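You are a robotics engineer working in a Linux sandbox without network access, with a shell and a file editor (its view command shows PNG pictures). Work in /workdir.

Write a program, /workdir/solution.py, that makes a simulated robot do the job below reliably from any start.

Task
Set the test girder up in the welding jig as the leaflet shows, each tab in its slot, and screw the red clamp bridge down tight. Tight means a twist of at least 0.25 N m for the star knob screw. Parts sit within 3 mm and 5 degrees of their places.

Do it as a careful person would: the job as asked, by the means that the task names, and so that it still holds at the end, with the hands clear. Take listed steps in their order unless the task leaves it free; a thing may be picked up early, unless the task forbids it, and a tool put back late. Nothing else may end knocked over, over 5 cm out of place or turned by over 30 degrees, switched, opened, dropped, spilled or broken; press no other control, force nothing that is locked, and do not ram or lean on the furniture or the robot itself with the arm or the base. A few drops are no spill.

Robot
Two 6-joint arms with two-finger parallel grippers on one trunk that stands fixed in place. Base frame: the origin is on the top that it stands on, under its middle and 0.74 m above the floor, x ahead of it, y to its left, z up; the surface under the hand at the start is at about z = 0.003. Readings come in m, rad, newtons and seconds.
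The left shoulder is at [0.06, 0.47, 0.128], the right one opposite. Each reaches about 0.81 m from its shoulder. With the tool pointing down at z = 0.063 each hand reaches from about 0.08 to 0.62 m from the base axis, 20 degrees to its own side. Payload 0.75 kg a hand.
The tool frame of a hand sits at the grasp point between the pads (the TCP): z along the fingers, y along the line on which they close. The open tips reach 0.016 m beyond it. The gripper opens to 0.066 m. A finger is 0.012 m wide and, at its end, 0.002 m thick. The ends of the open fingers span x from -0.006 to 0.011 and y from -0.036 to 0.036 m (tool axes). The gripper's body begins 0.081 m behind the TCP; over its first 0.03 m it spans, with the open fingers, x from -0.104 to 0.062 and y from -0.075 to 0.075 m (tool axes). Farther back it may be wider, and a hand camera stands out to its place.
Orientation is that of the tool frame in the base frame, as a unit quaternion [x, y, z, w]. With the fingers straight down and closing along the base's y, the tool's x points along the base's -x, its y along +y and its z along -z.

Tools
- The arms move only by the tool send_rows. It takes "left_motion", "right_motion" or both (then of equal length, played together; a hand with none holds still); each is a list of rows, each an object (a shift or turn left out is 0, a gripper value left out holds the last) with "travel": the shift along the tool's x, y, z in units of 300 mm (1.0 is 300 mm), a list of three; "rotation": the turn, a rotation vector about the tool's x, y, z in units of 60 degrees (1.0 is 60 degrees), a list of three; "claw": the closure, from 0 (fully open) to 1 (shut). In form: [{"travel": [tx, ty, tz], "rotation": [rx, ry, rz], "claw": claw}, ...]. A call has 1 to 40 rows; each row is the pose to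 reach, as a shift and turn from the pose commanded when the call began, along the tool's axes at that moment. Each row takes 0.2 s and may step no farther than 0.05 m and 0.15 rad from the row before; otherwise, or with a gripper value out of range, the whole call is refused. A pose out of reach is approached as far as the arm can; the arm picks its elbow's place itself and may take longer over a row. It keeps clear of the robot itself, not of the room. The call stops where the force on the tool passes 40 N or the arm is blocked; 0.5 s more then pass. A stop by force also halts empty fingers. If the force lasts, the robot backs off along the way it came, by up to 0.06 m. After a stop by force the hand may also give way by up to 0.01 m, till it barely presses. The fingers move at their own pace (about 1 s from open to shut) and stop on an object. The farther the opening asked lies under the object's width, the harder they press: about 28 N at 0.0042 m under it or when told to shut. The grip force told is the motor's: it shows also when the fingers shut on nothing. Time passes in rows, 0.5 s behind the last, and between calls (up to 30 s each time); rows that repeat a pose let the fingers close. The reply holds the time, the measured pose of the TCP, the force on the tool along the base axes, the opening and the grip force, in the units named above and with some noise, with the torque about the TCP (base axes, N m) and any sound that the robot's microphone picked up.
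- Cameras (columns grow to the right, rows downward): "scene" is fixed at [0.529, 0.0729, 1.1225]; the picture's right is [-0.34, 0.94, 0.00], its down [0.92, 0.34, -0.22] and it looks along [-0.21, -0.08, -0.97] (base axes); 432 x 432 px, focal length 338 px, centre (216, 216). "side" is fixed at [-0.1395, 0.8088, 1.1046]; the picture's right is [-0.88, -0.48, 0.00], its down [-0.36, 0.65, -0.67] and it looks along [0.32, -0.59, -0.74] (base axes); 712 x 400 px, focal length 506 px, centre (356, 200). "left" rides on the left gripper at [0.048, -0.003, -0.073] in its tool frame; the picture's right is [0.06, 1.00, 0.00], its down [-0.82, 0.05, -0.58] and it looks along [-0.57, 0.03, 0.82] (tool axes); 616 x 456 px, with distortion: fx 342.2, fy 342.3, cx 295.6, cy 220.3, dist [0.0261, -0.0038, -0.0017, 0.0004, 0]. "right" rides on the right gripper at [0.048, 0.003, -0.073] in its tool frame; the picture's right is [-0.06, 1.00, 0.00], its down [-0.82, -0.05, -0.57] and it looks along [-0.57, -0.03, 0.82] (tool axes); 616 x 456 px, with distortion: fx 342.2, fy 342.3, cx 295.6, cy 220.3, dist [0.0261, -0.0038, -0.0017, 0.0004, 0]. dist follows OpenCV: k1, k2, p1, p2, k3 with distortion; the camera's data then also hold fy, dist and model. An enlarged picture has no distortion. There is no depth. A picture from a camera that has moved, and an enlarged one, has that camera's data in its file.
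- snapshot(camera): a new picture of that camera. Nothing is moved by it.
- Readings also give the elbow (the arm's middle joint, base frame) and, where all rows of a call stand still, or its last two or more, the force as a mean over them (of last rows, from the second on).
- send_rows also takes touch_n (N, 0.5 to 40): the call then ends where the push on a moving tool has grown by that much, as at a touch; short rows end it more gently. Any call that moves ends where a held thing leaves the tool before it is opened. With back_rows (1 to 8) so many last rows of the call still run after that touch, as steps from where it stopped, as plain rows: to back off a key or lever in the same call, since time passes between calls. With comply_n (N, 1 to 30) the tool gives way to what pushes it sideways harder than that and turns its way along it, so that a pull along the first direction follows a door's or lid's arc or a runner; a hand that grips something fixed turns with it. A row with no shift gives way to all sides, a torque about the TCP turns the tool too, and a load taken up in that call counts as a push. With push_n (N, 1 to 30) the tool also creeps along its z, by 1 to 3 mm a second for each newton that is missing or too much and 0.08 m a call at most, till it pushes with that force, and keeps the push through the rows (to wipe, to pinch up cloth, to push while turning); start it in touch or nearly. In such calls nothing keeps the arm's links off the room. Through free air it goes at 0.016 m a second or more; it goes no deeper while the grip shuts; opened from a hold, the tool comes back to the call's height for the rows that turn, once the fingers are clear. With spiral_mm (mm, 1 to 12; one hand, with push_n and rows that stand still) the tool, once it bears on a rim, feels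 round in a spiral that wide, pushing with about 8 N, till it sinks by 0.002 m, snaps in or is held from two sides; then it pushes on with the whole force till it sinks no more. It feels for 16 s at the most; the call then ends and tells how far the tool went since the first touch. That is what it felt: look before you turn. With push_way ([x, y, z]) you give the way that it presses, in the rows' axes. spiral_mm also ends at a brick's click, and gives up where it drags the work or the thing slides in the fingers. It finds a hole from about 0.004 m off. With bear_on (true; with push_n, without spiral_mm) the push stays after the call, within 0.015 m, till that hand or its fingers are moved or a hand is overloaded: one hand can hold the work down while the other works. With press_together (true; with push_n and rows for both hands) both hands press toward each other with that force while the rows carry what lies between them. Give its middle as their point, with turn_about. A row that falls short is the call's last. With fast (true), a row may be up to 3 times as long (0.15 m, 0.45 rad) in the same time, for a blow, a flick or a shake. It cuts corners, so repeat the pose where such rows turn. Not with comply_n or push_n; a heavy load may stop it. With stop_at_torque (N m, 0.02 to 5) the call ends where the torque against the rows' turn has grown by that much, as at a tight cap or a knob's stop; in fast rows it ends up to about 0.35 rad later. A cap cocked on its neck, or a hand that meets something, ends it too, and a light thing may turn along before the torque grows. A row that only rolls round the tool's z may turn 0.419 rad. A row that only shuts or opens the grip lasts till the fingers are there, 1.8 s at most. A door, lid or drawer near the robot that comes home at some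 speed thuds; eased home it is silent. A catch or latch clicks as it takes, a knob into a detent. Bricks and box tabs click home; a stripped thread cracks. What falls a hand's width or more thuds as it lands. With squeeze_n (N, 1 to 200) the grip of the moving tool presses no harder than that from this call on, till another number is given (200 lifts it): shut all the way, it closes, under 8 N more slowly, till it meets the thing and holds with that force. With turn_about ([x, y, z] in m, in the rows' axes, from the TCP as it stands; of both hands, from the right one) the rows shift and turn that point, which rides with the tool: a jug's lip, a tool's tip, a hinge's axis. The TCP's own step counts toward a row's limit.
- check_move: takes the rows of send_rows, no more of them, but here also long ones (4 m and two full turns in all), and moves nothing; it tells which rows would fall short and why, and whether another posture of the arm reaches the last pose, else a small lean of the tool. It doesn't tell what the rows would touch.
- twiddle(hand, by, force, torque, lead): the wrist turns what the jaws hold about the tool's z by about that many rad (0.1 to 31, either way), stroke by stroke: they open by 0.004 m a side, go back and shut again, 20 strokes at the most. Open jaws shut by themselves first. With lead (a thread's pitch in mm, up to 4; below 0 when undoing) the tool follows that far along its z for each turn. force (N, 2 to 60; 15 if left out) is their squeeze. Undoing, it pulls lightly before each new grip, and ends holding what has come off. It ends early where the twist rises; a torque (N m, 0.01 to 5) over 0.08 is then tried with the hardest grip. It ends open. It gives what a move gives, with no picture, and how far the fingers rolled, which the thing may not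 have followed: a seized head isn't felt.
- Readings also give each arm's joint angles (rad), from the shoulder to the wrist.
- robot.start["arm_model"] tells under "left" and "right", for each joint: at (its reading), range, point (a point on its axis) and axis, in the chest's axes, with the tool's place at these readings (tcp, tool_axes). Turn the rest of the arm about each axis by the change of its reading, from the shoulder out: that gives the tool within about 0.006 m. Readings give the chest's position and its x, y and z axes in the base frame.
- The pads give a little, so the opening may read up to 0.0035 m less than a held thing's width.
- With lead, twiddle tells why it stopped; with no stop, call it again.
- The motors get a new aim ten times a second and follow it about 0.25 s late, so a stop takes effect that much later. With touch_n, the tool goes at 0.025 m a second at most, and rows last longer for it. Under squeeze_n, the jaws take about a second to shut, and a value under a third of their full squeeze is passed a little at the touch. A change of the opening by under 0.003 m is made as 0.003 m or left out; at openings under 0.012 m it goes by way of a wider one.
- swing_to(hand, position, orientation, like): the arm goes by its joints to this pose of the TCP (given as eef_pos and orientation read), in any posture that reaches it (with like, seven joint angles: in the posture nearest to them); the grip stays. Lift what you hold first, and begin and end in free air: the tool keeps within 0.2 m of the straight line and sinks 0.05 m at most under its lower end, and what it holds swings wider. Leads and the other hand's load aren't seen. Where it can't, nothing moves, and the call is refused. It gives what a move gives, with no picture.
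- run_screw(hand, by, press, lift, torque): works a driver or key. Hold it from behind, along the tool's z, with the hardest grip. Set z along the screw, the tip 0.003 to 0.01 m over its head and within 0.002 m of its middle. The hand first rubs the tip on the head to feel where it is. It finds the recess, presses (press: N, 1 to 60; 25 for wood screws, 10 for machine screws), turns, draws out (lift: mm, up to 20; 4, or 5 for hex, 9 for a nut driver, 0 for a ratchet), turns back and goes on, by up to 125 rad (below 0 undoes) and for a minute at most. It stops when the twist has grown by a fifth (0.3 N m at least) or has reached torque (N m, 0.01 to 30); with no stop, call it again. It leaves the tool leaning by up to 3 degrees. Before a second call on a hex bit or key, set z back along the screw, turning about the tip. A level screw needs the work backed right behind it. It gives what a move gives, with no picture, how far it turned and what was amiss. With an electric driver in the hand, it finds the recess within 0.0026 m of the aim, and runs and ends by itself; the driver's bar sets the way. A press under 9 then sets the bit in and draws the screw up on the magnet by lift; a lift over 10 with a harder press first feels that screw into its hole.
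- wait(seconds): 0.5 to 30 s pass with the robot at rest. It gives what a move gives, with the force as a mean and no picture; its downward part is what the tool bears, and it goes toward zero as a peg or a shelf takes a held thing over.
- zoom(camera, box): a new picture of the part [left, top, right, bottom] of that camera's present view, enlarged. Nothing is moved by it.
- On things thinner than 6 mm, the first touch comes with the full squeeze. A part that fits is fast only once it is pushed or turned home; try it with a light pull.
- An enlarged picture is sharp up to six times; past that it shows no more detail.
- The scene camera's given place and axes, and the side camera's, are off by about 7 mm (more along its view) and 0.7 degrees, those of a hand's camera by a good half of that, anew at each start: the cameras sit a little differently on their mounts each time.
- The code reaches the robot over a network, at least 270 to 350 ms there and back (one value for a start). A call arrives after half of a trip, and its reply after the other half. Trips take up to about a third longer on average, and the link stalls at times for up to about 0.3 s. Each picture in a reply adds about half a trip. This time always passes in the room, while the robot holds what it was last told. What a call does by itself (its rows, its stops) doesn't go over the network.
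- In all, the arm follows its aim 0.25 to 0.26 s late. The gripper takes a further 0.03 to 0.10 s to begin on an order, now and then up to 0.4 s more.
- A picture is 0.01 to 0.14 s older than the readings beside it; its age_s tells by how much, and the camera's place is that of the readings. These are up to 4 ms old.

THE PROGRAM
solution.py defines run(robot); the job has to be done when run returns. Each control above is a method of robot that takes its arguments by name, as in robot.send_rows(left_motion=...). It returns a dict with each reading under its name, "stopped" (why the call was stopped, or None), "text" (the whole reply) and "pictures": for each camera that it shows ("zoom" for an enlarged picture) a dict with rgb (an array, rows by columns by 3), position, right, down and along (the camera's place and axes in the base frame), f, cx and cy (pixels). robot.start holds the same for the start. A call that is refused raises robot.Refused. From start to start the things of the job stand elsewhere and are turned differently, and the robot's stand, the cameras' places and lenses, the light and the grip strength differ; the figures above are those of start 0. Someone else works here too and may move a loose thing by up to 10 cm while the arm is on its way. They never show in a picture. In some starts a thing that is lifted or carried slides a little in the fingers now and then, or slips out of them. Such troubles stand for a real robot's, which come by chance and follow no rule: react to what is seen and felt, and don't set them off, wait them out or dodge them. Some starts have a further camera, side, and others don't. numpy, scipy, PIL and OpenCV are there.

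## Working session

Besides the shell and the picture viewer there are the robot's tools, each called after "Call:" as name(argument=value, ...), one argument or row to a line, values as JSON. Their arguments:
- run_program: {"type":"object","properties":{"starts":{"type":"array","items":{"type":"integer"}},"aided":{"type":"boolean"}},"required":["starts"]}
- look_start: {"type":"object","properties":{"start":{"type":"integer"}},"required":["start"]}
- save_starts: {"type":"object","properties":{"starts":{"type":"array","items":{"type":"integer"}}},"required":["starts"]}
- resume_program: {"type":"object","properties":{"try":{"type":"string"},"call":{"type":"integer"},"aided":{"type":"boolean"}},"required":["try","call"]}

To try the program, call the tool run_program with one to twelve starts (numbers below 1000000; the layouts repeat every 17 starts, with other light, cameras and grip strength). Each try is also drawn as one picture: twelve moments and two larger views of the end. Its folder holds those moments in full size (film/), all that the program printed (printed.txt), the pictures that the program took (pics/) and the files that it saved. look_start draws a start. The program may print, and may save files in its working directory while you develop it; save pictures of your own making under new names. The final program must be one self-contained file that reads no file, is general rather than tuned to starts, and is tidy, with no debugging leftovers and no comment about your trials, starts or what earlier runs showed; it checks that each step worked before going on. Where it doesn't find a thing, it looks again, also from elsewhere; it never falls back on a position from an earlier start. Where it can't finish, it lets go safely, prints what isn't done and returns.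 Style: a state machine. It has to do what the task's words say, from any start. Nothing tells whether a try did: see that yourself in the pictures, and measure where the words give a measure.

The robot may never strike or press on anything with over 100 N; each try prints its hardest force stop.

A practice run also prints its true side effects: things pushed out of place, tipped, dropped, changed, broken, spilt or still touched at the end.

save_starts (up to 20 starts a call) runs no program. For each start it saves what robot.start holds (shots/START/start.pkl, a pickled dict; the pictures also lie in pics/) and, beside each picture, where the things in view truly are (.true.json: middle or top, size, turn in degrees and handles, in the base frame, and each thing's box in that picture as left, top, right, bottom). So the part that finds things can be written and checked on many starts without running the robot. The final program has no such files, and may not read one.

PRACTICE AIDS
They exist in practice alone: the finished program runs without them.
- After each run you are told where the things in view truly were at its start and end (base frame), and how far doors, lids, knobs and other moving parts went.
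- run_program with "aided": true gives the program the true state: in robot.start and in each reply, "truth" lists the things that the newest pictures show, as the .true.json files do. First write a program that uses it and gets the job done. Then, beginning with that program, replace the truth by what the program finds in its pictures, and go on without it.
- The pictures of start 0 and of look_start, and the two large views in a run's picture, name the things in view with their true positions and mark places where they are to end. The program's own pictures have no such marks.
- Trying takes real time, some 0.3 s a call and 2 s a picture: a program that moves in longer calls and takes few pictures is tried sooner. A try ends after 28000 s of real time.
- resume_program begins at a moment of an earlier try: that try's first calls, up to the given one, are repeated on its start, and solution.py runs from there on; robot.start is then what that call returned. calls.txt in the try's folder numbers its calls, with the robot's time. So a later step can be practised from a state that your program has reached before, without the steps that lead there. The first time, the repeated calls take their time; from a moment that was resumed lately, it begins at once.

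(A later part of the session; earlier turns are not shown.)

```bash
cd /workdir; cat src/c_models.py
```

```text
from b_shape import *  # dev

# ---------------------------------------------------------------- the fixtures and the robot

JIG_TOP, BRIDGE_TOP = 30 * MM, 85 * MM
DISC_HOLES = [(0, 125), (50, 75), (-50, 75), (50, -75), (-50, -75), (0, -125)]
STUD_HOLE = (50, -125)
INSERTS = [(50, 0), (-50, 0)]
JIG_HOLES = [(x, y) for x in (-50, 0, 50) for y in range(-125, 126, 50)]
BLOCK_HOLES = [(x, y, 26) for x in (-152, -77) for y in (-0.5, -75.5, -150.5)] + [(0, 0, 46)]
SCREW_HOLES = [(0, -76, 46), (0, -151, 46)]
RACK_ROW = np.arange(-112.5, 113, 45)


def at(x=0, y=0, z=0, turn=None):
    """A pose from a place in millimetres."""
    return pose(np.array([x, y, z], float) * MM, turn)


def jig_shape():
    s = Shape()
    s.box((-85, 85), (-160, 160), (-30, 0), weight=0)
    s.box((-30, 30), (-178, 178), (-30, -20), weight=0)
    s.slot(0, 0, 0, 170, 320)
    for hole in JIG_HOLES:
        paint = YELLOW if hole in DISC_HOLES else GREEN if hole == STUD_HOLE else PLAIN
        if paint:
            s.mark((*hole, 0.2), 13.05, paint)
            s.mark((*hole, 0.2), 8.1, paint, False)
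        else:
            s.mark((*hole, 0), 7.85, weight=0.5)
    for hole in INSERTS:
        s.mark((*hole, 0.2), 9.05, YELLOW)
        s.mark((*hole, 0.2), 5, YELLOW, False)
    return s.done(8)


def rack_shape():
    s = Shape(PLAIN, 4)
    s.box((-36.1, 263.7), (-135.1, 135.1), (0, 10), WOOD, 1.5)
    for side in (-1, 1):
        s.box((-32, 121.5), sorted((side * 64.3, side * 75.9)), (10, 20))
        s.box(sorted((159 + side * 3.5, 159 + side * 10.8)), (-90, 90), (10, 22))
        for y in RACK_ROW:
            wider = 0.5 * (y < -50)
            s.box((212, 239.7), sorted((y + side * (3.25 + wider), y + side * (9 + wider))), (10, 22))
        for x in (-24.1, 133.6):
            s.mark((x, side * 123.15, 11), 6, WOOD, False, weight=2)
    return s.done(8)


def block_shape():
    s = Shape(WOOD, 4)
    s.box((-186, -38), (-187.2, 36.1), (0, 26))
    s.box((-38, 32), (-187.2, 36.1), (0, 46))
    for hole in BLOCK_HOLES[:-1]:
        s.mark(hole, 8, weight=2)
    for hole in SCREW_HOLES:
        s.mark(hole, 4.8, weight=2)
    for y in (24.2, -174.8):
        s.mark((-114, y, 26.5), 6.5, WOOD, False)
    return s.done(8)


def leaflet_shape():
    """The tent card with its darkest pictures; the origin is the middle of its front foot."""
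    s = Shape(PLAIN, 6)
    up = unit((150, 0, 261))
    face = np.cross(up, Y)
    s.solid([up * h + Y * y for h in (0, 301) for y in (-210, 210)] + [(205, y, 0) for y in (-210, 210)])
    for corners, paint, weight in ((((-210, 0), (-210, 301), (210, 301), (210, 0)), PLAIN, 0.7),
                                   (((-188, 12), (-188, 78), (-65, 78), (-65, 12)), BLACK, 3),
                                   (((124, 202), (108, 227), (176, 249), (196, 224)), BLACK, 2),
                                   (((-12, 12), (-32, 38), (62, 66), (85, 39)), BLACK, 1)):
        ring = [Y * y + up * h for y, h in corners]
        for a, b in zip(ring, ring[1:] + ring[:1]):
            s.edge(a, b, face, face, unit(np.cross(face, b - a)), paint, weight)
    return s.done(25)


def boxes(*spans, grain=15):
    s = Shape()
    for span in spans:
        s.box(*span, weight=0)
    return s.done(grain)


def columns(*spans):
    """Round columns, each by its radius and the (x, z) of its two ends."""
    s = Shape()
    for radius, *ends in spans:
        s.solid([rot(Z * k * 30 * DEG) @ X * radius + (x, 0, z) for x, z in ends for k in range(12)])
    return s.done(20)


def finger_shape(side):
    """One finger, with the origin on its pad."""
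    s = Shape(BLACK, 1.5)
    flip, face = np.array([1, side, 1]), unit((1, 0, -1))
    for a, b, inward in (((-0.96, -0.09, 15.82), (7, -0.05, 15.82), (0, 0, -1)),
                         ((-0.96, -0.09, 15.82), (-17.89, 4.68, -30), (1, 1, 0)),
                         ((8.92, 1.64, 15.82), (15.09, 15.04, -15), (-1, -1, 0))):
        s.edge(a * flip, b * flip, face, face, inward * flip)
    cuts = [((-1, 8.9), (0, 1.7), 15.8), ((-12.4, 15.1), (3.1, 15), -15), ((-24, 22), (5, 36), -81)]
    for pair in zip(cuts, cuts[1:]):
        s.solid([(x, side * y, z) for xs, ys, z in pair for x in xs for y in ys])
    return s.done(4)


JIG, RACK, BLOCK, LEAFLET = jig_shape(), rack_shape(), block_shape(), leaflet_shape()
FINGERS = {side: finger_shape(side) for side in (-1, 1)}
PALM = boxes(((-30, 62), (-75, 75), (-111, -81)), ((-104, -30), (-35, 35), (-140, -81)),
             ((34, 66), (-22, 22), (-100, -74)), ((-45, 45), (-42, 42), (-225, -111)), grain=12)
FOREARM = boxes(((-30, 30), (-35, 35), (100, 300)), ((-42, 42), (-52, 52), (-40, 100)))
UPPER_ARM = boxes(((-65, 35), (-55, 55), (0, 330)))
ARM_BASE = columns((108, (0, 0), (0, 22)), (85, (0, 22), (0, 75)), (72, (0, 75), (0, 150)))
POLE = columns((50, (0, 0), (0, 60)), (34, (0, 60), (0, 100)), (24, (0, 100), (-165, 530)), (50, (-165, 530), (-130, 750)))
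# The robot lets no hand into this cylinder round an arm's foot.
GUARD_RADIUS, GUARD_HEIGHT = 118 * MM, 90 * MM


# ---------------------------------------------------------------- the parts

class Grip:
    """A way to hold a part: the tool's pose in the part's frame, the width between the pads and a cost."""

    def __init__(self, tool, width, cost):
        self.tool, self.width, self.cost = tool, width, cost


class Kind:
    """A sort of part.

    `twins` map it onto itself, `rests` are the ways it can lie on a level top (a tilt, and the turn after which
    it looks the same), `propped` are ways to lean on something and `spot` is a point in its main colour. A round
    part with lobes is handled as if it had none, but it is looked for at `spins` that lie `spin` apart.
    """

    def __init__(self, name, shape, spot, twins, rests, propped=(), lobes=0):
        self.name, self.shape, self.spot = name, shape, np.array(spot) * MM
        self.twins, self.round, self.grips = twins, len(twins) > 8, []
        self.spin = 2 * math.pi / lobes / 3 if lobes else 0
        self.spins = [yawed((0, 0, 0), spin) for spin in sorted({0, -self.spin, self.spin}, key=abs)]
        self.rests = [self.resting(tilt, period) for tilt, period in rests]
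        self.propped = [self.resting(tipped(Y, lean), 360) for lean in propped]

    def resting(self, tilt, period):
        place = -tilt @ self.spot
        place[2] = -(self.shape.hull @ tilt[2]).min()
        return pose(place, tilt), period * DEG

    def twin_near(self, own, other):
        """Of the poses in which the part is as it is in its own, the nearest to the other one."""
        if self.round:
            return pose(own[:3, 3], turn_between(other[:3, 2], own[:3, 2]) @ other[:3, :3])
        return max((own @ twin for twin in self.twins), key=lambda t: np.vdot(t[:3, :3], other[:3, :3]))

    def hold(self, tips, closing, reaching, width, leans=(0,), cost=0.0, sunk=0.0):
        """Add grips with the fingertips down to the point `tips`, or `sunk` past it, leaning by so many degrees."""
        for sign in (1,) if self.round else (1, -1):
            for lean in sorted({side * lean for lean in leans for side in (1, -1)}):
                turn = axes_from(np.multiply(closing, sign), reaching) @ rot(Y * lean * DEG)
                place = np.array(tips, float) - turn @ (4, 0, 15.8 - sunk)
                if not sunk:
                    place -= unit(reaching) * 5 * abs(math.sin(lean * DEG))
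                self.grips.append(Grip(at(*place, turn), width * MM, cost + (lean / 50) ** 2))
        return self


ROUND = [yawed((0, 0, 0), k * 15 * DEG) for k in range(24)]
TWOFOLD = [np.eye(4), yawed((0, 0, 0), math.pi)]
UPRIGHT = np.eye(3)
LEANS = (0, 10, 20, 30, 40, 50, 60)


def reversible(height):
    """The twins of a plate that is the same upside down."""
    return TWOFOLD + [twin @ at(z=height, turn=rot(Y * math.pi)) for twin in TWOFOLD]


def tipped(axis, degrees):
    return rot(axis * degrees * DEG)


def disc_kind():
    s = Shape(YELLOW, 2)
    s.lathe([(20.6, 0), (21.4, 0.8), (21.4, 10.7), (18.4, 14)])
    s.lathe([(6, -20), (7.5, -18.5), (7.5, 0)], paint=PLAIN)
    s.mark((0, 0, 14), 5.85, YELLOW, False)
    rests = [(UPRIGHT, 0), (tipped(Y, 54), 360), (tipped(Y, 90), 360), (tipped(Y, 180), 0)]
    kind = Kind("stop disc", s.done(), (0, 0, 7), ROUND, rests, (27, 135))
    kind.hold((0, 0, 2.2), Y, -Z, 42.8, LEANS)
    return kind.hold((0, 0, 6), Y, -Z, 42.8, (75, 90, 110, 130, 150, 180), 1, sunk=4)


def stud_kind():
    s = Shape(YELLOW, 2)
    s.lathe([(6, -20), (7.5, -18.5), (7.5, 0)])
    s.lathe([(13, 0), (13, 6)])
    s.lathe([(7.9, 6), (7.9, 26)])
    s.lathe([(11.9, 26), (11.9, 42), (9.9, 44)])
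    s.mark((0, 0, 44), 7.85, GREEN)
    rests = [(UPRIGHT, 0), (tipped(Y, 92), 360), (tipped(Y, 180), 0)]
    kind = Kind("brass stud", s.done(), (0, 0, 34), ROUND, rests, (30, 60, 125))
    return kind.hold((0, 0, 34), Y, -Z, 23.8, LEANS + (75, 90, 110, 130, 150, 180), sunk=5)


def flange_kind(name, slots):
    s = Shape()
    s.box((-28, 28), (-103, 103), (0, 6))
    for x, y, width, length in slots:
        s.slot(x, y, 6, width, length)
        s.slot(x, y, 0, width, length, -Z)
    kind = Kind(name, s.done(), (0, 0, 3), reversible(6), [(UPRIGHT, 180)])
    for y in (0, 15, 30, 45):
        kind.hold((0, y, 0.7), X, -Z, 56, LEANS[:5], (y / 25) ** 2)
    return kind


def plate_shape(width, height, thick, tabs, tab, both_ends=False):
    """An upright plate across y, with the origin in the middle of the edge that it stands on."""
    s = Shape(PLAIN, 2)
    s.box((-width / 2, width / 2), (-thick / 2, thick / 2), (0, height))
    for x, (root, way) in itertools.product(tabs, [(0, -1)] + [(height, 1)] * both_ends):
        s.block([(x + i * (tab / 2 - chamfer), j * (thick / 2 - chamfer), root + way * out)
                 for out, chamfer in ((0, 0), (4.2, 0), (5.5, 1.3)) for i in (-1, 1) for j in (-1, 1)], weight=0.8)
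    return s.fuse().done()


def web_kind():
    shape = plate_shape(185, 60, 5, (-45, 45), 20, True)
    kind = Kind("web", shape, (0, 0, 30), reversible(60), [(UPRIGHT, 180), (tipped(X, 90), 180)])
    kind.hold((0, 0, 42), Y, -Z, 5, LEANS[:5])
    return kind.hold((0, -2, 30), Z, Y, 60, (0,), 2)


def small_plate_kind(name, width, height, thick, tab):
    shape = plate_shape(width, height, thick, (0,), tab)
    kind = Kind(name, shape, (0, 0, height / 2), TWOFOLD, [(UPRIGHT, 180), (tipped(X, 90), 360)])
    for x in (0, -4, 4) if width < 40 else (0,):
        kind.hold((x, 0, height - 16), Y, -Z, thick, LEANS[:5], 0.3 * (width > 40) + 0.1 * bool(x))
    kind.hold((0, 0, height - 16), X, -Z, width, LEANS[:6], 0.5 * (width < 40))
    return kind.hold((0, thick / 2 - 0.5, height - 22), X, Y, width, (0, 30, 45), 2)


def bridge_kind():
    s = Shape(RED)
    s.box((-74, 74), (-12, 12), (72, 85))
    for side in (-1, 1):
        s.box(sorted((side * 64, side * 74)), (-12, 12), (0, 72))
        s.box(sorted((side * 28.7, side * 41)), (-12, 12), (67, 72), weight=0.5)
        s.mark((side * 50, 0, 85), 5.5, RED, False)
        s.mark((side * 50, 0, 72), 5.5, RED, False, -Z)
    rests = [(UPRIGHT, 180), (tipped(X, 90), 360), (tipped(X, 180), 180)]
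    kind = Kind("clamp bridge", s.fuse().done(), (0, 0, 78.5), TWOFOLD, rests)
    kind.hold((0, 0, 74.5), Y, -Z, 24, LEANS)
    kind.hold((0, 0, 78.5), Y, -Z, 24, (75, 180), 2, sunk=4)
    for x in (0, 20):
        kind.hold((x, 0, 78.5), Z, Y, 13, (0, 20, 40), 2 + x / 10, sunk=8)
    kind.hold((20, 0, 74.5), Y, -Z, 24, LEANS, 2)
    return kind.hold((69, 0, 50), X, -Z, 10, (50, 60, 75, 90, 110, 135), 8, sunk=8)


def screw_kind():
    s = Shape(BLACK, 2)
    s.lathe([(3.95, -95.5), (4.85, -94.6), (4.85, 0)], paint=PLAIN, weight=0.8)
    s.lathe([(10, 0), (10, 11.3)])
    rim = ((17.2, -math.pi / 7), (19.6, -0.117), (20.05, 0), (19.6, 0.117), (17.2, math.pi / 7))
    levels = ((0.87, 11.3), (1, 13.3), (1, 24), (0.89, 26.7))
    for lobe in np.arange(7) * 2 * math.pi / 7:
        s.block([(0, 0, 11.3), (0, 0, 26.7)] + [rot(Z * (lobe + aside)) @ (-radius * scale, 0, z)
                                                for radius, aside in rim for scale, z in levels])
    rests = [(tipped(Y, 82.8), 360), (tipped(Y, 180), 360 / 7)]
    kind = Kind("star knob screw", s.fuse().done(), (0, 0, 19), ROUND, rests, (15, 45, 66, 105), 7)
    kind.hold((0, 0, 20), Y, -Z, 38, (0, 20, 30, 40, 50, 60, 70, 82), sunk=7)
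    for z in (-45, -70):
        kind.hold((0, 0, z), Y, -Z, 9.5, (82, 110), -z / 12, sunk=4)
    return kind.hold((0, 0, -20), Y, -Z, 9.5, (70, 82, 95, 110, 130), 2, sunk=4)


WEB_SLOTS = [(0, side * 45, 5.5, 20.7) for side in (-1, 1)]
END_SLOTS = [(0, side * 96, 30.8, 6.6) for side in (-1, 1)]
STIFFENER_SLOTS = [(x, y, 12.6, 5.5) for x in (15.5, -15.5) for y in (-28, 28)]

DISC, STUD, WEB, BRIDGE, SCREW = disc_kind(), stud_kind(), web_kind(), bridge_kind(), screw_kind()
BOTTOM_FLANGE = flange_kind("bottom flange", WEB_SLOTS + END_SLOTS + STIFFENER_SLOTS)
TOP_FLANGE = flange_kind("top flange", WEB_SLOTS)
STIFFENER = small_plate_kind("stiffener", 24, 59, 5, 12)
END_PLATE = small_plate_kind("end plate", 56, 60, 6, 30)

KNOB = Grip(at(z=28, turn=axes_from(Y, -Z)), 38 * MM, 0)
ALONG = tipped(Z, 90)
RACK_PLACES = ([(BOTTOM_FLANGE, at(0, 0, 20)), (TOP_FLANGE, at(89.5, 0, 20)), (WEB, at(159, 0, 10, ALONG))]
               + [(END_PLATE if y < -50 else STIFFENER, at(226, y, 10)) for y in RACK_ROW])
```

```bash
cd /workdir; cat src/d_vision.py
```

```text
from c_models import *  # dev

# ---------------------------------------------------------------- pictures


def tint(paint, rgb):
    """How strongly colours show a paint; only differences and thresholds have a meaning."""
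    r, g, b = np.moveaxis(np.asarray(rgb, np.float32), -1, 0)
    top = np.maximum(np.maximum(r, g), b) + 20
    if paint == YELLOW:
        return (np.minimum(r, g) - b) / top
    if paint == GREEN:
        return (g - np.maximum(r, b)) / top * 1.5
    if paint == RED:
        return (r - np.maximum(g, b)) / top
    if paint == WOOD:
        return (r - b) / top
    return -0.4 * np.log(top)


def bearing(vectors):
    return np.arctan2(vectors[:, 1], vectors[:, 0])


def contrast(change):
    grey = change.mean(-1, keepdims=True)
    return np.sqrt(grey[..., 0] ** 2 + 3 * ((change - grey) ** 2).mean(-1))


class View:
    """One picture with its camera; `pose` is the best guess of where that camera was, `cov` its covariance."""

    def __init__(self, picture):
        self.rgb = picture["rgb"].astype(np.float32)
        self.height, self.width = self.rgb.shape[:2]
        self.focal = np.array([picture["f"], picture.get("fy", picture["f"])])
        self.centre = np.array([picture["cx"], picture["cy"]]) - 0.5
        self.dist = np.array(picture.get("dist", np.zeros(5)), float)
        self.given = pose(picture["position"], axes_from(picture["down"], picture["along"]))
        self.pose, self.cov = self.given, None
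        self.smooth = cv2.GaussianBlur(self.rgb, (0, 0), 0.6)
        self.dark = np.percentile(tint(BLACK, self.smooth[::4, ::4]), 25) + 0.3
        self.grain = float(np.median(contrast(np.diff(self.smooth[::4, ::2], axis=1)))) / 2
        self.blind = []

    @property
    def eye(self):
        return self.pose[:3, 3]

    def doubt_at(self, point):
        """The covariance that the doubt about the camera's pose gives to a thing at a point."""
        return repivot(self.cov, self.eye, point)

    def project(self, points):
        p = apply(inv(self.pose), points)
        depth = p[..., 2]
        x, y = np.moveaxis(np.clip(p[..., :2] / np.maximum(depth, 1e-4)[..., None], -2, 2), -1, 0)
        k1, k2, p1, p2, k3 = self.dist
        r2 = x * x + y * y
        gain = 1 + r2 * (k1 + r2 * (k2 + r2 * k3))
        bent = np.stack([x * gain + 2 * p1 * x * y + p2 * (r2 + 2 * x * x),
                         y * gain + p1 * (r2 + 2 * y * y) + 2 * p2 * x * y], -1)
        return np.where(depth[..., None] > 0.01, bent * self.focal + self.centre, -1e4)

    def on_level(self, pixels, z):
        flat = (np.reshape(pixels, (-1, 1, 2)) - self.centre) / self.focal
        flat = cv2.undistortPoints(flat.astype(float), np.eye(3), self.dist)[:, 0]
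        rays = np.column_stack([flat, np.ones(len(flat))]) @ self.pose[:3, :3].T
        return self.eye + rays * ((z - self.eye[2]) / np.minimum(rays[:, 2], -1e-3))[:, None]

    def inside(self, pixels, border=3):
        return ((pixels > border) & (pixels < (self.width - 1 - border, self.height - 1 - border))).all(-1)

    def colours(self, pixels):
        if not pixels.size:
            return np.zeros((0, 3))
        grid = np.atleast_2d(pixels[..., 0]).astype(np.float32), np.atleast_2d(pixels[..., 1]).astype(np.float32)
        out = cv2.remap(self.smooth, *grid, cv2.INTER_LINEAR, borderMode=cv2.BORDER_REPLICATE)
        return out.reshape(pixels.shape[:-1] + (3,))

    def shows(self, paint, rgb):
        """Which of these colours of the picture may be the paint."""
        return tint(paint, rgb) > {PLAIN: -np.inf, YELLOW: 0.33, GREEN: 0.15, BLACK: self.dark}.get(paint, 0.245)

    def sees(self, points, others=()):
        """Which points are in the picture and not hidden."""
        seen = self.inside(self.project(points))
        for bodies, grown in ((self.blind, 1.5 * MM), (others, -0.25 * MM)):
            for body in bodies:
                seen[seen] = ~body.hides(self.eye, points[seen], grown)
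        return seen


def mosaic(whole, tiles, factor):
    """One sharp view from a picture and enlarged parts of it."""
    lens = np.array([[whole["f"], 0, whole["cx"]], [0, whole.get("fy", whole["f"]), whole["cy"]], [0, 0, 1]])
    flat = cv2.undistort(whole["rgb"], lens, np.array(whole.get("dist", np.zeros(5)), float))
    rgb = cv2.resize(flat, None, fx=factor, fy=factor, interpolation=cv2.INTER_CUBIC).astype(np.float32)
    for tile in tiles:
        scale = whole["f"] * factor / tile["f"]
        shift = np.array([whole["cx"], whole["cy"]]) * factor - 0.5 - (np.array([tile["cx"], tile["cy"]]) - 0.5) * scale
        layers = np.dstack([tile["rgb"], np.ones(tile["rgb"].shape[:2])]).astype(np.float32)
        layers = cv2.warpAffine(layers, np.column_stack([np.eye(2) * scale, shift]), rgb.shape[1::-1])
        covered = layers[..., 3] > 0.9
        patch = layers[covered][:, :3] / layers[covered][:, 3:]
        rgb[covered] = patch * np.median((rgb[covered][::7] + 1) / (patch[::7] + 1), axis=0)
    return View(dict(whole, rgb=rgb, f=lens[0, 0] * factor, fy=lens[1, 1] * factor, cx=whole["cx"] * factor,
                     cy=whole["cy"] * factor, dist=np.zeros(5)))


def edge_rows(view, bodies):
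    """Edge samples that face the camera: point, tangent, inward, paint, weight, pitch."""
    rows = []
    for body in bodies:
        s = body.shape.outline(apply(inv(body.pose), view.eye))
        turn = body.pose[:3, :3].T
        rows.append(np.column_stack([apply(body.pose, s[:, :3]), s[:, 3:6] @ turn, s[:, 6:9] @ turn, s[:, 9:]]))
    return np.vstack(rows)


def drawn(view, rows):
    """Where edge samples lie in a picture, their inward normals there, their weights and their lengths."""
    pixels, ahead, within = view.project(rows[:, :3] + np.stack([0 * rows[:, 3:6], rows[:, 3:6], rows[:, 6:9]]) * 1e-5)
    along = (ahead - pixels) / 1e-5
    normal = units(along)[:, ::-1] * (1, -1)
    normal *= np.where(((within - pixels) * normal).sum(1) < 0, -1, 1)[:, None]
    length = np.linalg.norm(along, axis=1) * rows[:, 11]
    return pixels, normal, rows[:, 10] * np.clip(length, 0.3, 6) / 6, length


class Edges:
    """The visible edge samples of some bodies, and the pictures' steps of colour near each of them."""

    def __init__(self, views, bodies, others):
        parts = []
        for number, view in enumerate(views):
            rows = edge_rows(view, bodies)
            rows = rows[view.sees(rows[:, :3], list(bodies) + list(others))]
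            pixels, normal, weight, length = drawn(view, rows)
            pull = ((view.project(rows[:, :3] + np.eye(3)[:, None] * 1e-5) - pixels) * normal).sum(2).T / 1e-5
            parts.append((rows, pixels, normal, weight, length, pull, np.full(len(rows), number)))
        rows, self.pixels, self.normal, self.weight, self.length, self.pull, self.source = map(np.concatenate, zip(*parts))
        self.views, self.points, self.paint = views, rows[:, :3], rows[:, 9]

    def slopes(self, pivot):
        """How far each sample moves across its edge, in pixels, for a nudge about the pivot."""
        return np.hstack([self.pull, np.cross(self.points - pivot, self.pull)])

    def search(self, reach, taken=()):
        """Find the strongest steps within `reach` pixels: their offsets and how well each suits its edge.

        Steps count little where they lie along the edges of other things, as a view's map in `taken` has them.
        """
        steps = np.arange(-reach - 3, reach + 3.01, 0.5 if reach < 8 else 1.0)
        stride = steps[1] - steps[0]
        line = self.pixels[:, None] + steps[:, None] * self.normal[:, None]
        apart = np.clip(self.length / 3, 0.75, 2)[:, None, None]
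        along = self.normal[:, None, ::-1] * (1, -1) * apart
        strips, inside = np.zeros((5, *line.shape[:2], 3), np.float32), np.zeros(line.shape[:2], bool)
        grain = np.zeros((len(line), 1))
        for number in set(self.source):
            rows, view = self.source == number, self.views[number]
            strips[:, rows] = [view.colours(line[rows] + k * along[rows]) for k in range(-2, 3)]
            inside[rows], grain[rows] = view.inside(line[rows], 1), view.grain
        profile = strips.mean(0)
        k = round(1 / stride)
        across = contrast(np.roll(profile, -k, 1) - np.roll(profile, k, 1)) / 2
        lengthwise = contrast(np.tensordot(np.arange(-2, 3) / 10, strips, 1) / apart)
        before, after = np.roll(across, 1, 1), np.roll(across, -1, 1)
        level = 0.4 + 0.9 * grain + 0.018 * profile.mean(2)
        clean = np.maximum(across - 1.5 * lengthwise, 0) ** 2
        quality = clean / (clean + level ** 2) * (0.7 + 0.3 * clean / (clean + 16 * level ** 2))
        quality *= (across >= before) & (across > after) & (np.abs(steps) <= reach) & inside
        for paint in set(self.paint) - {PLAIN}:
            rows = self.paint == paint
            shade = tint(paint, profile[rows])
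            rise = np.roll(shade, -2 * k, 1) - np.roll(shade, 2 * k, 1)
            quality[rows] *= np.clip(0.1 + rise / 0.15, 0.1, 1)
        for number, ways in enumerate(taken):
            rows = self.source == number
            cells = np.rint(line[rows]).astype(int).clip(0, np.array(ways.shape[::-1]) - 1)
            along = np.abs(np.sin(ways[cells[..., 1], cells[..., 0]] - bearing(self.normal[rows])[:, None])) < 0.3
            quality[rows] *= np.where(along, 0.35, 1)
        best = np.argsort(-quality, axis=1)[:, :4 + reach // 5]
        fine = 0.5 * (before - after) / np.minimum(before - 2 * across + after, -1e-6)
        self.offset = np.take_along_axis(steps + np.clip(fine, -0.5, 0.5) * stride, best, 1)
        self.quality = np.take_along_axis(quality, best, 1)

    def match(self, moved, blur):
        """For samples moved across their edges: how well each is borne out, and the offset it is drawn to."""
        fit = self.quality * np.exp(-0.5 * ((self.offset - moved[:, None]) / blur) ** 2)
        best = fit.argmax(1)[:, None]
        return np.take_along_axis(fit, best, 1)[:, 0], np.take_along_axis(self.offset, best, 1)[:, 0]

    def table(self, rows, reach, blur):
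        grid = np.arange(-reach, reach + 1)
        fit = self.quality[rows, :, None] * np.exp(-0.5 * ((self.offset[rows, :, None] - grid) / blur) ** 2)
        return np.pad(fit.max(1) * self.weight[rows, None], ((0, 0), (1, 1))).astype(np.float32)


class Fit:
    """The nudge about `pivot` that lays some bodies on pictures, and its covariance.

    Of the `extent` of edges in sight an `amount` is borne out, which is its `support`; `merit` is a log-likelihood.
    """

    def __init__(self, pivot, cov):
        self.pivot, self.cov, self.step = pivot, cov, np.zeros(6)
        self.support = self.amount = self.extent = self.strain = 0.0
        self.merit = -math.inf

    def moved(self, at):
        return nudged(at, self.step, self.pivot)

    def unmoved(self, at):
        return inv(self.moved(np.eye(4))) @ at


def spread(shift, turn, axes=np.eye(3)):
    """A covariance of nudges from standard deviations in mm and degrees along the given axes."""
    both = np.kron(np.eye(2), axes)
    return both @ np.diag(np.r_[np.ones(3) * shift * MM, np.ones(3) * turn * DEG] ** 2) @ both.T


def repivot(cov, old, new):
    carry = np.eye(6)
    carry[:3, 3:] = np.cross(np.eye(3), new - old).T
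    return carry @ cov @ carry.T


def align(views, bodies, others, pivot, cov, taken=()):
    """Nudge the bodies, as one and within the covariance, until their edges lie on those of the views."""
    fit = Fit(pivot, cov)
    root = np.linalg.cholesky(cov + np.eye(6) * 1e-14)
    guess, reach = np.zeros(6), 0
    for stage, blurs in enumerate([(2.5, 2, 1.5, 1.2, 1), (1.5, 1.2, 1, 1), (1.5, 1.2, 1, 1), (1, 0.8, 0.8, 0.8)]):
        if stage == 1 and reach < 6:
            continue
        edges = Edges(views, [Body(b.shape, fit.moved(b.pose)) for b in bodies], others)
        if len(edges.points) < 8:
            return Fit(pivot, cov)
        slopes = edges.slopes(pivot + fit.step[:3]) @ root
        reach = (int(np.clip(2.7 * np.percentile(np.linalg.norm(slopes, axis=1), 80), 4, 40)), reach, 5, 3)[stage]
        edges.search(reach, taken)
        starts = (scattered_starts(edges, slopes, reach) if stage == 0 else
                  sliding_starts(edges, slopes, guess, reach) if stage == 1 else [guess])
        _, guess, firmness, borne = max((refine(edges, slopes, guess, s, blurs) for s in starts), key=lambda t: t[0])
        fit.step = root @ guess
    fit.cov = root @ np.linalg.inv(firmness) @ root.T
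    fit.amount, fit.extent = float(edges.weight @ borne), float(edges.weight.sum())
    fit.support, fit.strain = fit.amount / fit.extent, norm(guess)
    fit.merit = 2 * (fit.amount - 0.3 * fit.extent) - (guess @ guess + np.linalg.slogdet(firmness)[1]) / 2
    return fit


def promising(edges, slopes, base, pool, reach, blur, most):
    """The best few of a pool of nudges that differ from each other; nudges are in standard deviations."""
    rows = np.random.default_rng(0).permutation(len(slopes))[:350]
    moved = (pool - base).astype(np.float32) @ slopes[rows].T.astype(np.float32)
    cells = np.clip(np.rint(moved).astype(int) + reach + 1, 0, 2 * reach + 2)
    score = edges.table(rows, reach, blur)[np.arange(len(rows)), cells].sum(1) * len(slopes) / len(rows)
    kept = []
    for i in np.argsort((pool ** 2).sum(1) / 2 - score)[:200]:
        if len(kept) < most and (np.abs(cells[kept] - cells[i]).mean(1) > 0.7 * blur).all():
            kept.append(i)
    return pool[kept]


def scattered_starts(edges, slopes, reach):
    rng = np.random.default_rng(0)
    pool = np.vstack([np.zeros(6), rng.normal(size=(300 if reach < 7 else 2500, 6))])
    for blur, width, most in ((max(1.5, reach / 7), 0.3, 25), (max(1.3, reach / 14), 0.12, 12)):
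        pool = promising(edges, slopes, 0, pool, reach, blur, most)
        pool = np.vstack([pool, np.repeat(pool, 40, 0) + rng.normal(size=(40 * len(pool), 6)) * width])
    return promising(edges, slopes, 0, pool, reach, 1.3, 6)


def sliding_starts(edges, slopes, guess, reach):
    """Nudges along each of the ways in which a fit can slide while most of its edges stay where they are."""
    ways = np.linalg.eigh(slopes.T @ (slopes * edges.weight[:, None]))[1].T
    lines = [guess + np.outer(np.r_[-3:-0.2:0.08, 0.25:3:0.08], way) for way in np.vstack([ways, np.eye(6)[:3]])]
    return [guess] + [start for line in lines for start in promising(edges, slopes, guess, line, reach, 1.3, 1)]


def refine(edges, slopes, base, guess, blurs):
    for blur in blurs:
        borne, target = edges.match(slopes @ (guess - base), blur)
        weight = edges.weight * borne / 0.7 ** 2
        firmness = np.eye(6) + slopes.T @ (slopes * weight[:, None])
        guess = np.linalg.solve(firmness, slopes.T @ (weight * (target + slopes @ base)))
    borne, _ = edges.match(slopes @ (guess - base), 1.2)
    return edges.weight @ borne - 0.5 * guess @ guess, guess, firmness, borne


# ---------------------------------------------------------------- finding things anywhere in a picture

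def overall(borne, weight, paint):
    """For each row of `borne`, the mean support of some edge samples; both plain and painted ones have to be borne out."""
    groups = np.stack([paint == PLAIN, paint != PLAIN], -1) * weight[..., None].astype(np.float32)
    sums = groups.sum(-2, keepdims=True) + 1e-9
    return np.exp((np.log(borne @ (groups / sums) + 0.01) * sums).sum(-1) / sums.sum(-1))


class Chart:
    """For each paint and each of 16 directions, a coarse map of how well the picture shows such an edge."""

    RIM = 160

    def __init__(self, view, shrink):
        self.shrink = min(1.0, shrink)
        small = cv2.resize(view.rgb, None, fx=self.shrink, fy=self.shrink, interpolation=cv2.INTER_AREA)
        self.rgb = cv2.GaussianBlur(small, (0, 0), 0.6)

    def cells(self, pixels):
        return np.rint((pixels + 0.5) * self.shrink - 0.5).astype(int)

    def layers(self, paint):
        if paint == PLAIN:
            down, right = np.gradient(self.rgb, axis=(0, 1))
            strongest = (down ** 2 + right ** 2).argmax(2)[..., None]
            down, right = (np.take_along_axis(part, strongest, 2)[..., 0] for part in (down, right))
            level = 2.5 + 0.04 * self.rgb.mean(2)
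        else:
            down, right = np.gradient(tint(paint, self.rgb))
            level = 0.04
        size = np.hypot(down, right) + 1e-9
        strength = size ** 2 / (size ** 2 + level ** 2) * 255
        out = []
        for way in np.arange(16) * math.pi / 8:
            facing = (right * math.cos(way) + down * math.sin(way)) / size
            layer = (strength * (facing if paint == PLAIN else np.maximum(facing, 0)) ** 8).astype(np.uint8)
            out.append(np.pad(cv2.GaussianBlur(layer, (0, 0), 0.7), self.RIM))
        return out


@functools.cache
def sketch(shape, way):
    """Some of the edge samples that a shape shows toward a direction."""
    eye = shape.middle + unit(way) * max(0.5, 6 * shape.radius)
    rows = shape.outline(eye)
    rows = np.vstack([rows[~shape.hides(eye, rows[:, :3])], np.zeros(12)])
    return rows[np.linspace(0, len(rows) - 1, 80).astype(int)]


def sketches(view, shape, poses):
    """The sketches of a shape at many poses, as rows in the base frame."""
    turns, places = poses[:, :3, :3], poses[:, None, :3, 3]
    ways = np.rint(units(((view.eye - places) @ turns)[:, 0] - shape.middle) * 12)
    rows = np.array([sketch(shape, tuple(way)) for way in ways.tolist()])
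    points, tangents, inward = (rows[..., i:i + 3] @ turns.transpose(0, 2, 1) for i in (0, 3, 6))
    return np.concatenate([points + places, tangents, inward, rows[..., 9:]], -1)


def hunt(view, shape, spot, rests, centre, radius, others, paint=None, levels=(0.0,), most=12):
    """The likeliest poses of a shape that lies within the radius of a place, the best first."""
    step = float(np.clip(shape.radius / 38, 2 * MM, 4.5 * MM))
    distance = norm(view.eye - centre)
    chart = Chart(view, distance / view.focal[0] / step)
    paints = sorted(set(shape.samples[:, 15]) | {PLAIN} | {flank[4] for flank in shape.flanks})
    maps = np.array([chart.layers(p) for p in paints])
    strides = np.array(maps.strides)
    allowed = cv2.dilate(view.shows(shape.paint if paint is None else paint, chart.rgb).astype(np.uint8), np.ones((3, 3)))
    pixels = (np.argwhere(allowed)[:, ::-1] + 0.5) / chart.shrink - 0.5
    found = []
    for (rest, period), level in itertools.product(rests if len(pixels) else (), levels):
        places = view.on_level(pixels, level + apply(rest, spot)[2])
        places = places[(np.linalg.norm((places - centre)[:, :2], axis=1) < radius) & (np.abs(places[:, 0] - 0.33) < 0.45)]
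        places = places[view.sees(places, others)]
        hull = apply(rest, shape.hull)
        stride = min(20 * DEG, 3.5 * step / np.linalg.norm(hull[:, :2], axis=1).max())
        turned = np.array([yawed(Z * level, yaw) @ rest for yaw in np.arange(0, max(period, 1e-3), stride)])
        side = distance * min(1 / 9, 3 * step / np.ptp(hull[:, 2]))
        patches = np.unique(np.floor(places[:, :2] / side), axis=0, return_inverse=True)[1].ravel()
        for patch in range(patches.max() + 1 if len(places) else 0):
            group = places[patches == patch]
            middle = group.mean(0)
            poses = pose(middle * (1, 1, 0)) @ turned
            rows = sketches(view, shape, poses).reshape(-1, 12)
            where, normal, weight, _ = drawn(view, rows)
            reach = np.rint((where - view.project(middle)) * chart.shrink).clip(1 - chart.RIM, chart.RIM - 1)
            way = np.rint(bearing(normal) * 8 / math.pi) % 16
            offsets = np.column_stack([np.searchsorted(paints, rows[:, 9]), way, reach[:, ::-1]]) @ strides
            cells = (chart.cells(view.project(group)) + chart.RIM) @ strides[:1:-1]
            borne = maps.ravel()[cells[:, None] + offsets.astype(int).reshape(len(poses), 1, -1)]
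            score = overall(borne, weight.reshape(len(poses), -1), rows[:, 9].reshape(len(poses), -1)) / 255
            for _ in range(2):
                leader = score.max(0).argmax()
                for k in np.argsort(-score.max(1))[:8]:
                    found.append((score[k].max(), shifted(poses[k], group[score[k].argmax()] - middle)))
                score[:, np.linalg.norm(group - group[leader], axis=1) < 25 * MM] = 0
    kept = []
    for score, guess in sorted(found, key=lambda entry: -entry[0]):
        if len(kept) == most or score < 0.05:
            break
        place = apply(guess, spot)
        near = [k for k in kept if norm((apply(k, spot) - place)[:2]) < max(20 * MM, shape.radius / 5)]
        if len(near) < 3 and all(np.abs(k[:3, :3] - guess[:3, :3]).max() > 0.3 for k in near):
            kept.append(guess)
    return kept


def explained(view, bodies):
    """A map with the bearings of the known bodies' edges on their pixels, and no number elsewhere."""
    ways = np.full((view.height, view.width), np.nan, np.float32)
    edges = Edges([view], [body for body in bodies if len(body.shape.samples)], [])
    along = edges.normal[:, ::-1] * (1, -1) * edges.length[:, None] / 2
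    for a, b, way in zip(*np.rint([edges.pixels - along, edges.pixels + along]).astype(int), bearing(edges.normal)):
        cv2.line(ways, a, b, way, 3)
    return ways


def credit(view, body, others, taken):
    """How well a view bears a body out, from 0 to 1, by its colour and by edges that are not taken by others."""
    edges = Edges([view], [body], others)
    if len(edges.points) < 8:
        return 0.0
    edges.search(3)
    borne = edges.match(np.zeros(len(edges.points)), 1.2)[0]
    weight = edges.weight * np.where(np.isnan(taken[tuple(np.rint(edges.pixels).astype(int).T[::-1])]), 1, 0.1)
    whole = drawn(view, edge_rows(view, [body]))[2].sum()
    merit = overall(borne[None], weight, edges.paint)[0] * min(1.0, weight.sum() / (0.45 * whole))
    filling = apply(body.pose, body.shape.filling)
    colours = view.colours(view.project(filling[view.sees(filling, others)]))
    if body.shape.paint != PLAIN:
        return merit * min(1.0, view.shows(body.shape.paint, colours).mean() / 0.6) if colours.size else 0
    doubled = np.exp(2j * bearing(edges.normal))
    crosswise = weight * ((doubled / (weight @ doubled)).real < 0)
    return min(merit, 1.3 * (crosswise @ borne) / (crosswise.sum() + 1))


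def ring_pairs(view, jig=None):
    """The jig's coloured rings in its own frame and their pixels, by their pattern; a rough pose narrows the search."""
    model = np.array(DISC_HOLES + INSERTS + [STUD_HOLE]) @ (1, 1j) * MM
    pixels, green = [], []
    for paint in (YELLOW, GREEN):
        outlines, _ = cv2.findContours(view.shows(paint, view.smooth).astype(np.uint8), cv2.RETR_EXTERNAL,
                                       cv2.CHAIN_APPROX_NONE)
        for outline in outlines:
            outline = outline[:, 0].astype(float)
            size = np.ptp(view.on_level(outline, JIG_TOP)[:, :2], axis=0)
            if size.min() > 11 * MM and size.max() < 36 * MM:
                pixels.append((outline.min(0) + outline.max(0)) / 2)
                green.append(paint == GREEN)
    if len(pixels) < 5:
        return None
    pixels = np.array(pixels)
    seen = view.on_level(pixels, JIG_TOP)[:, :2] @ (1, 1j)
    unlike = np.array(green) != (np.arange(9) == 8)[:, None]
    best = (0, None)
    for a, b in itertools.combinations(range(9), 2):
        turn = (seen[None] - seen[:, None]) / (model[b] - model[a])
        fair = (np.abs(np.abs(turn) - 1) < (0.06 if jig is None else 0.25)) & ~unlike[a][:, None] & ~unlike[b]
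        if jig is not None:
            fair &= np.abs(np.angle(turn / (jig[0, 0] + 1j * jig[1, 0]))) < 40 * DEG
        for i, j in np.argwhere(fair):
            miss = np.abs((seen[i] + turn[i, j] * (model - model[a]))[:, None] - seen) + unlike
            score = np.exp(-(miss.min(1) / ((5 if jig is None else 12) * MM)) ** 2)
            if score.sum() > best[0]:
                best = (score.sum(), score > 0.1, miss.argmin(1))
    if best[0] < 5:
        return None
    _, good, match = best
    return np.column_stack([model.real, model.imag, np.zeros(9)])[good], pixels[match[good]]


def fit_points(view, points, pixels, pivot, cov):
    """The nudge, within the covariance, that lays points on their pixels."""
    fit = Fit(pivot, cov)

    def miss(step):
        return (view.project(apply(nudged(np.eye(4), step, pivot), points)) - pixels).ravel() / 1.5

    for _ in range(8):
        error = miss(fit.step)
        slopes = np.column_stack([(miss(fit.step + 1e-6 * axis) - error) / 1e-6 for axis in np.eye(6)])
        fit.cov = np.linalg.inv(np.linalg.inv(cov) + slopes.T @ slopes)
        fit.step = fit.cov @ slopes.T @ (slopes @ fit.step - error)
    return fit
```

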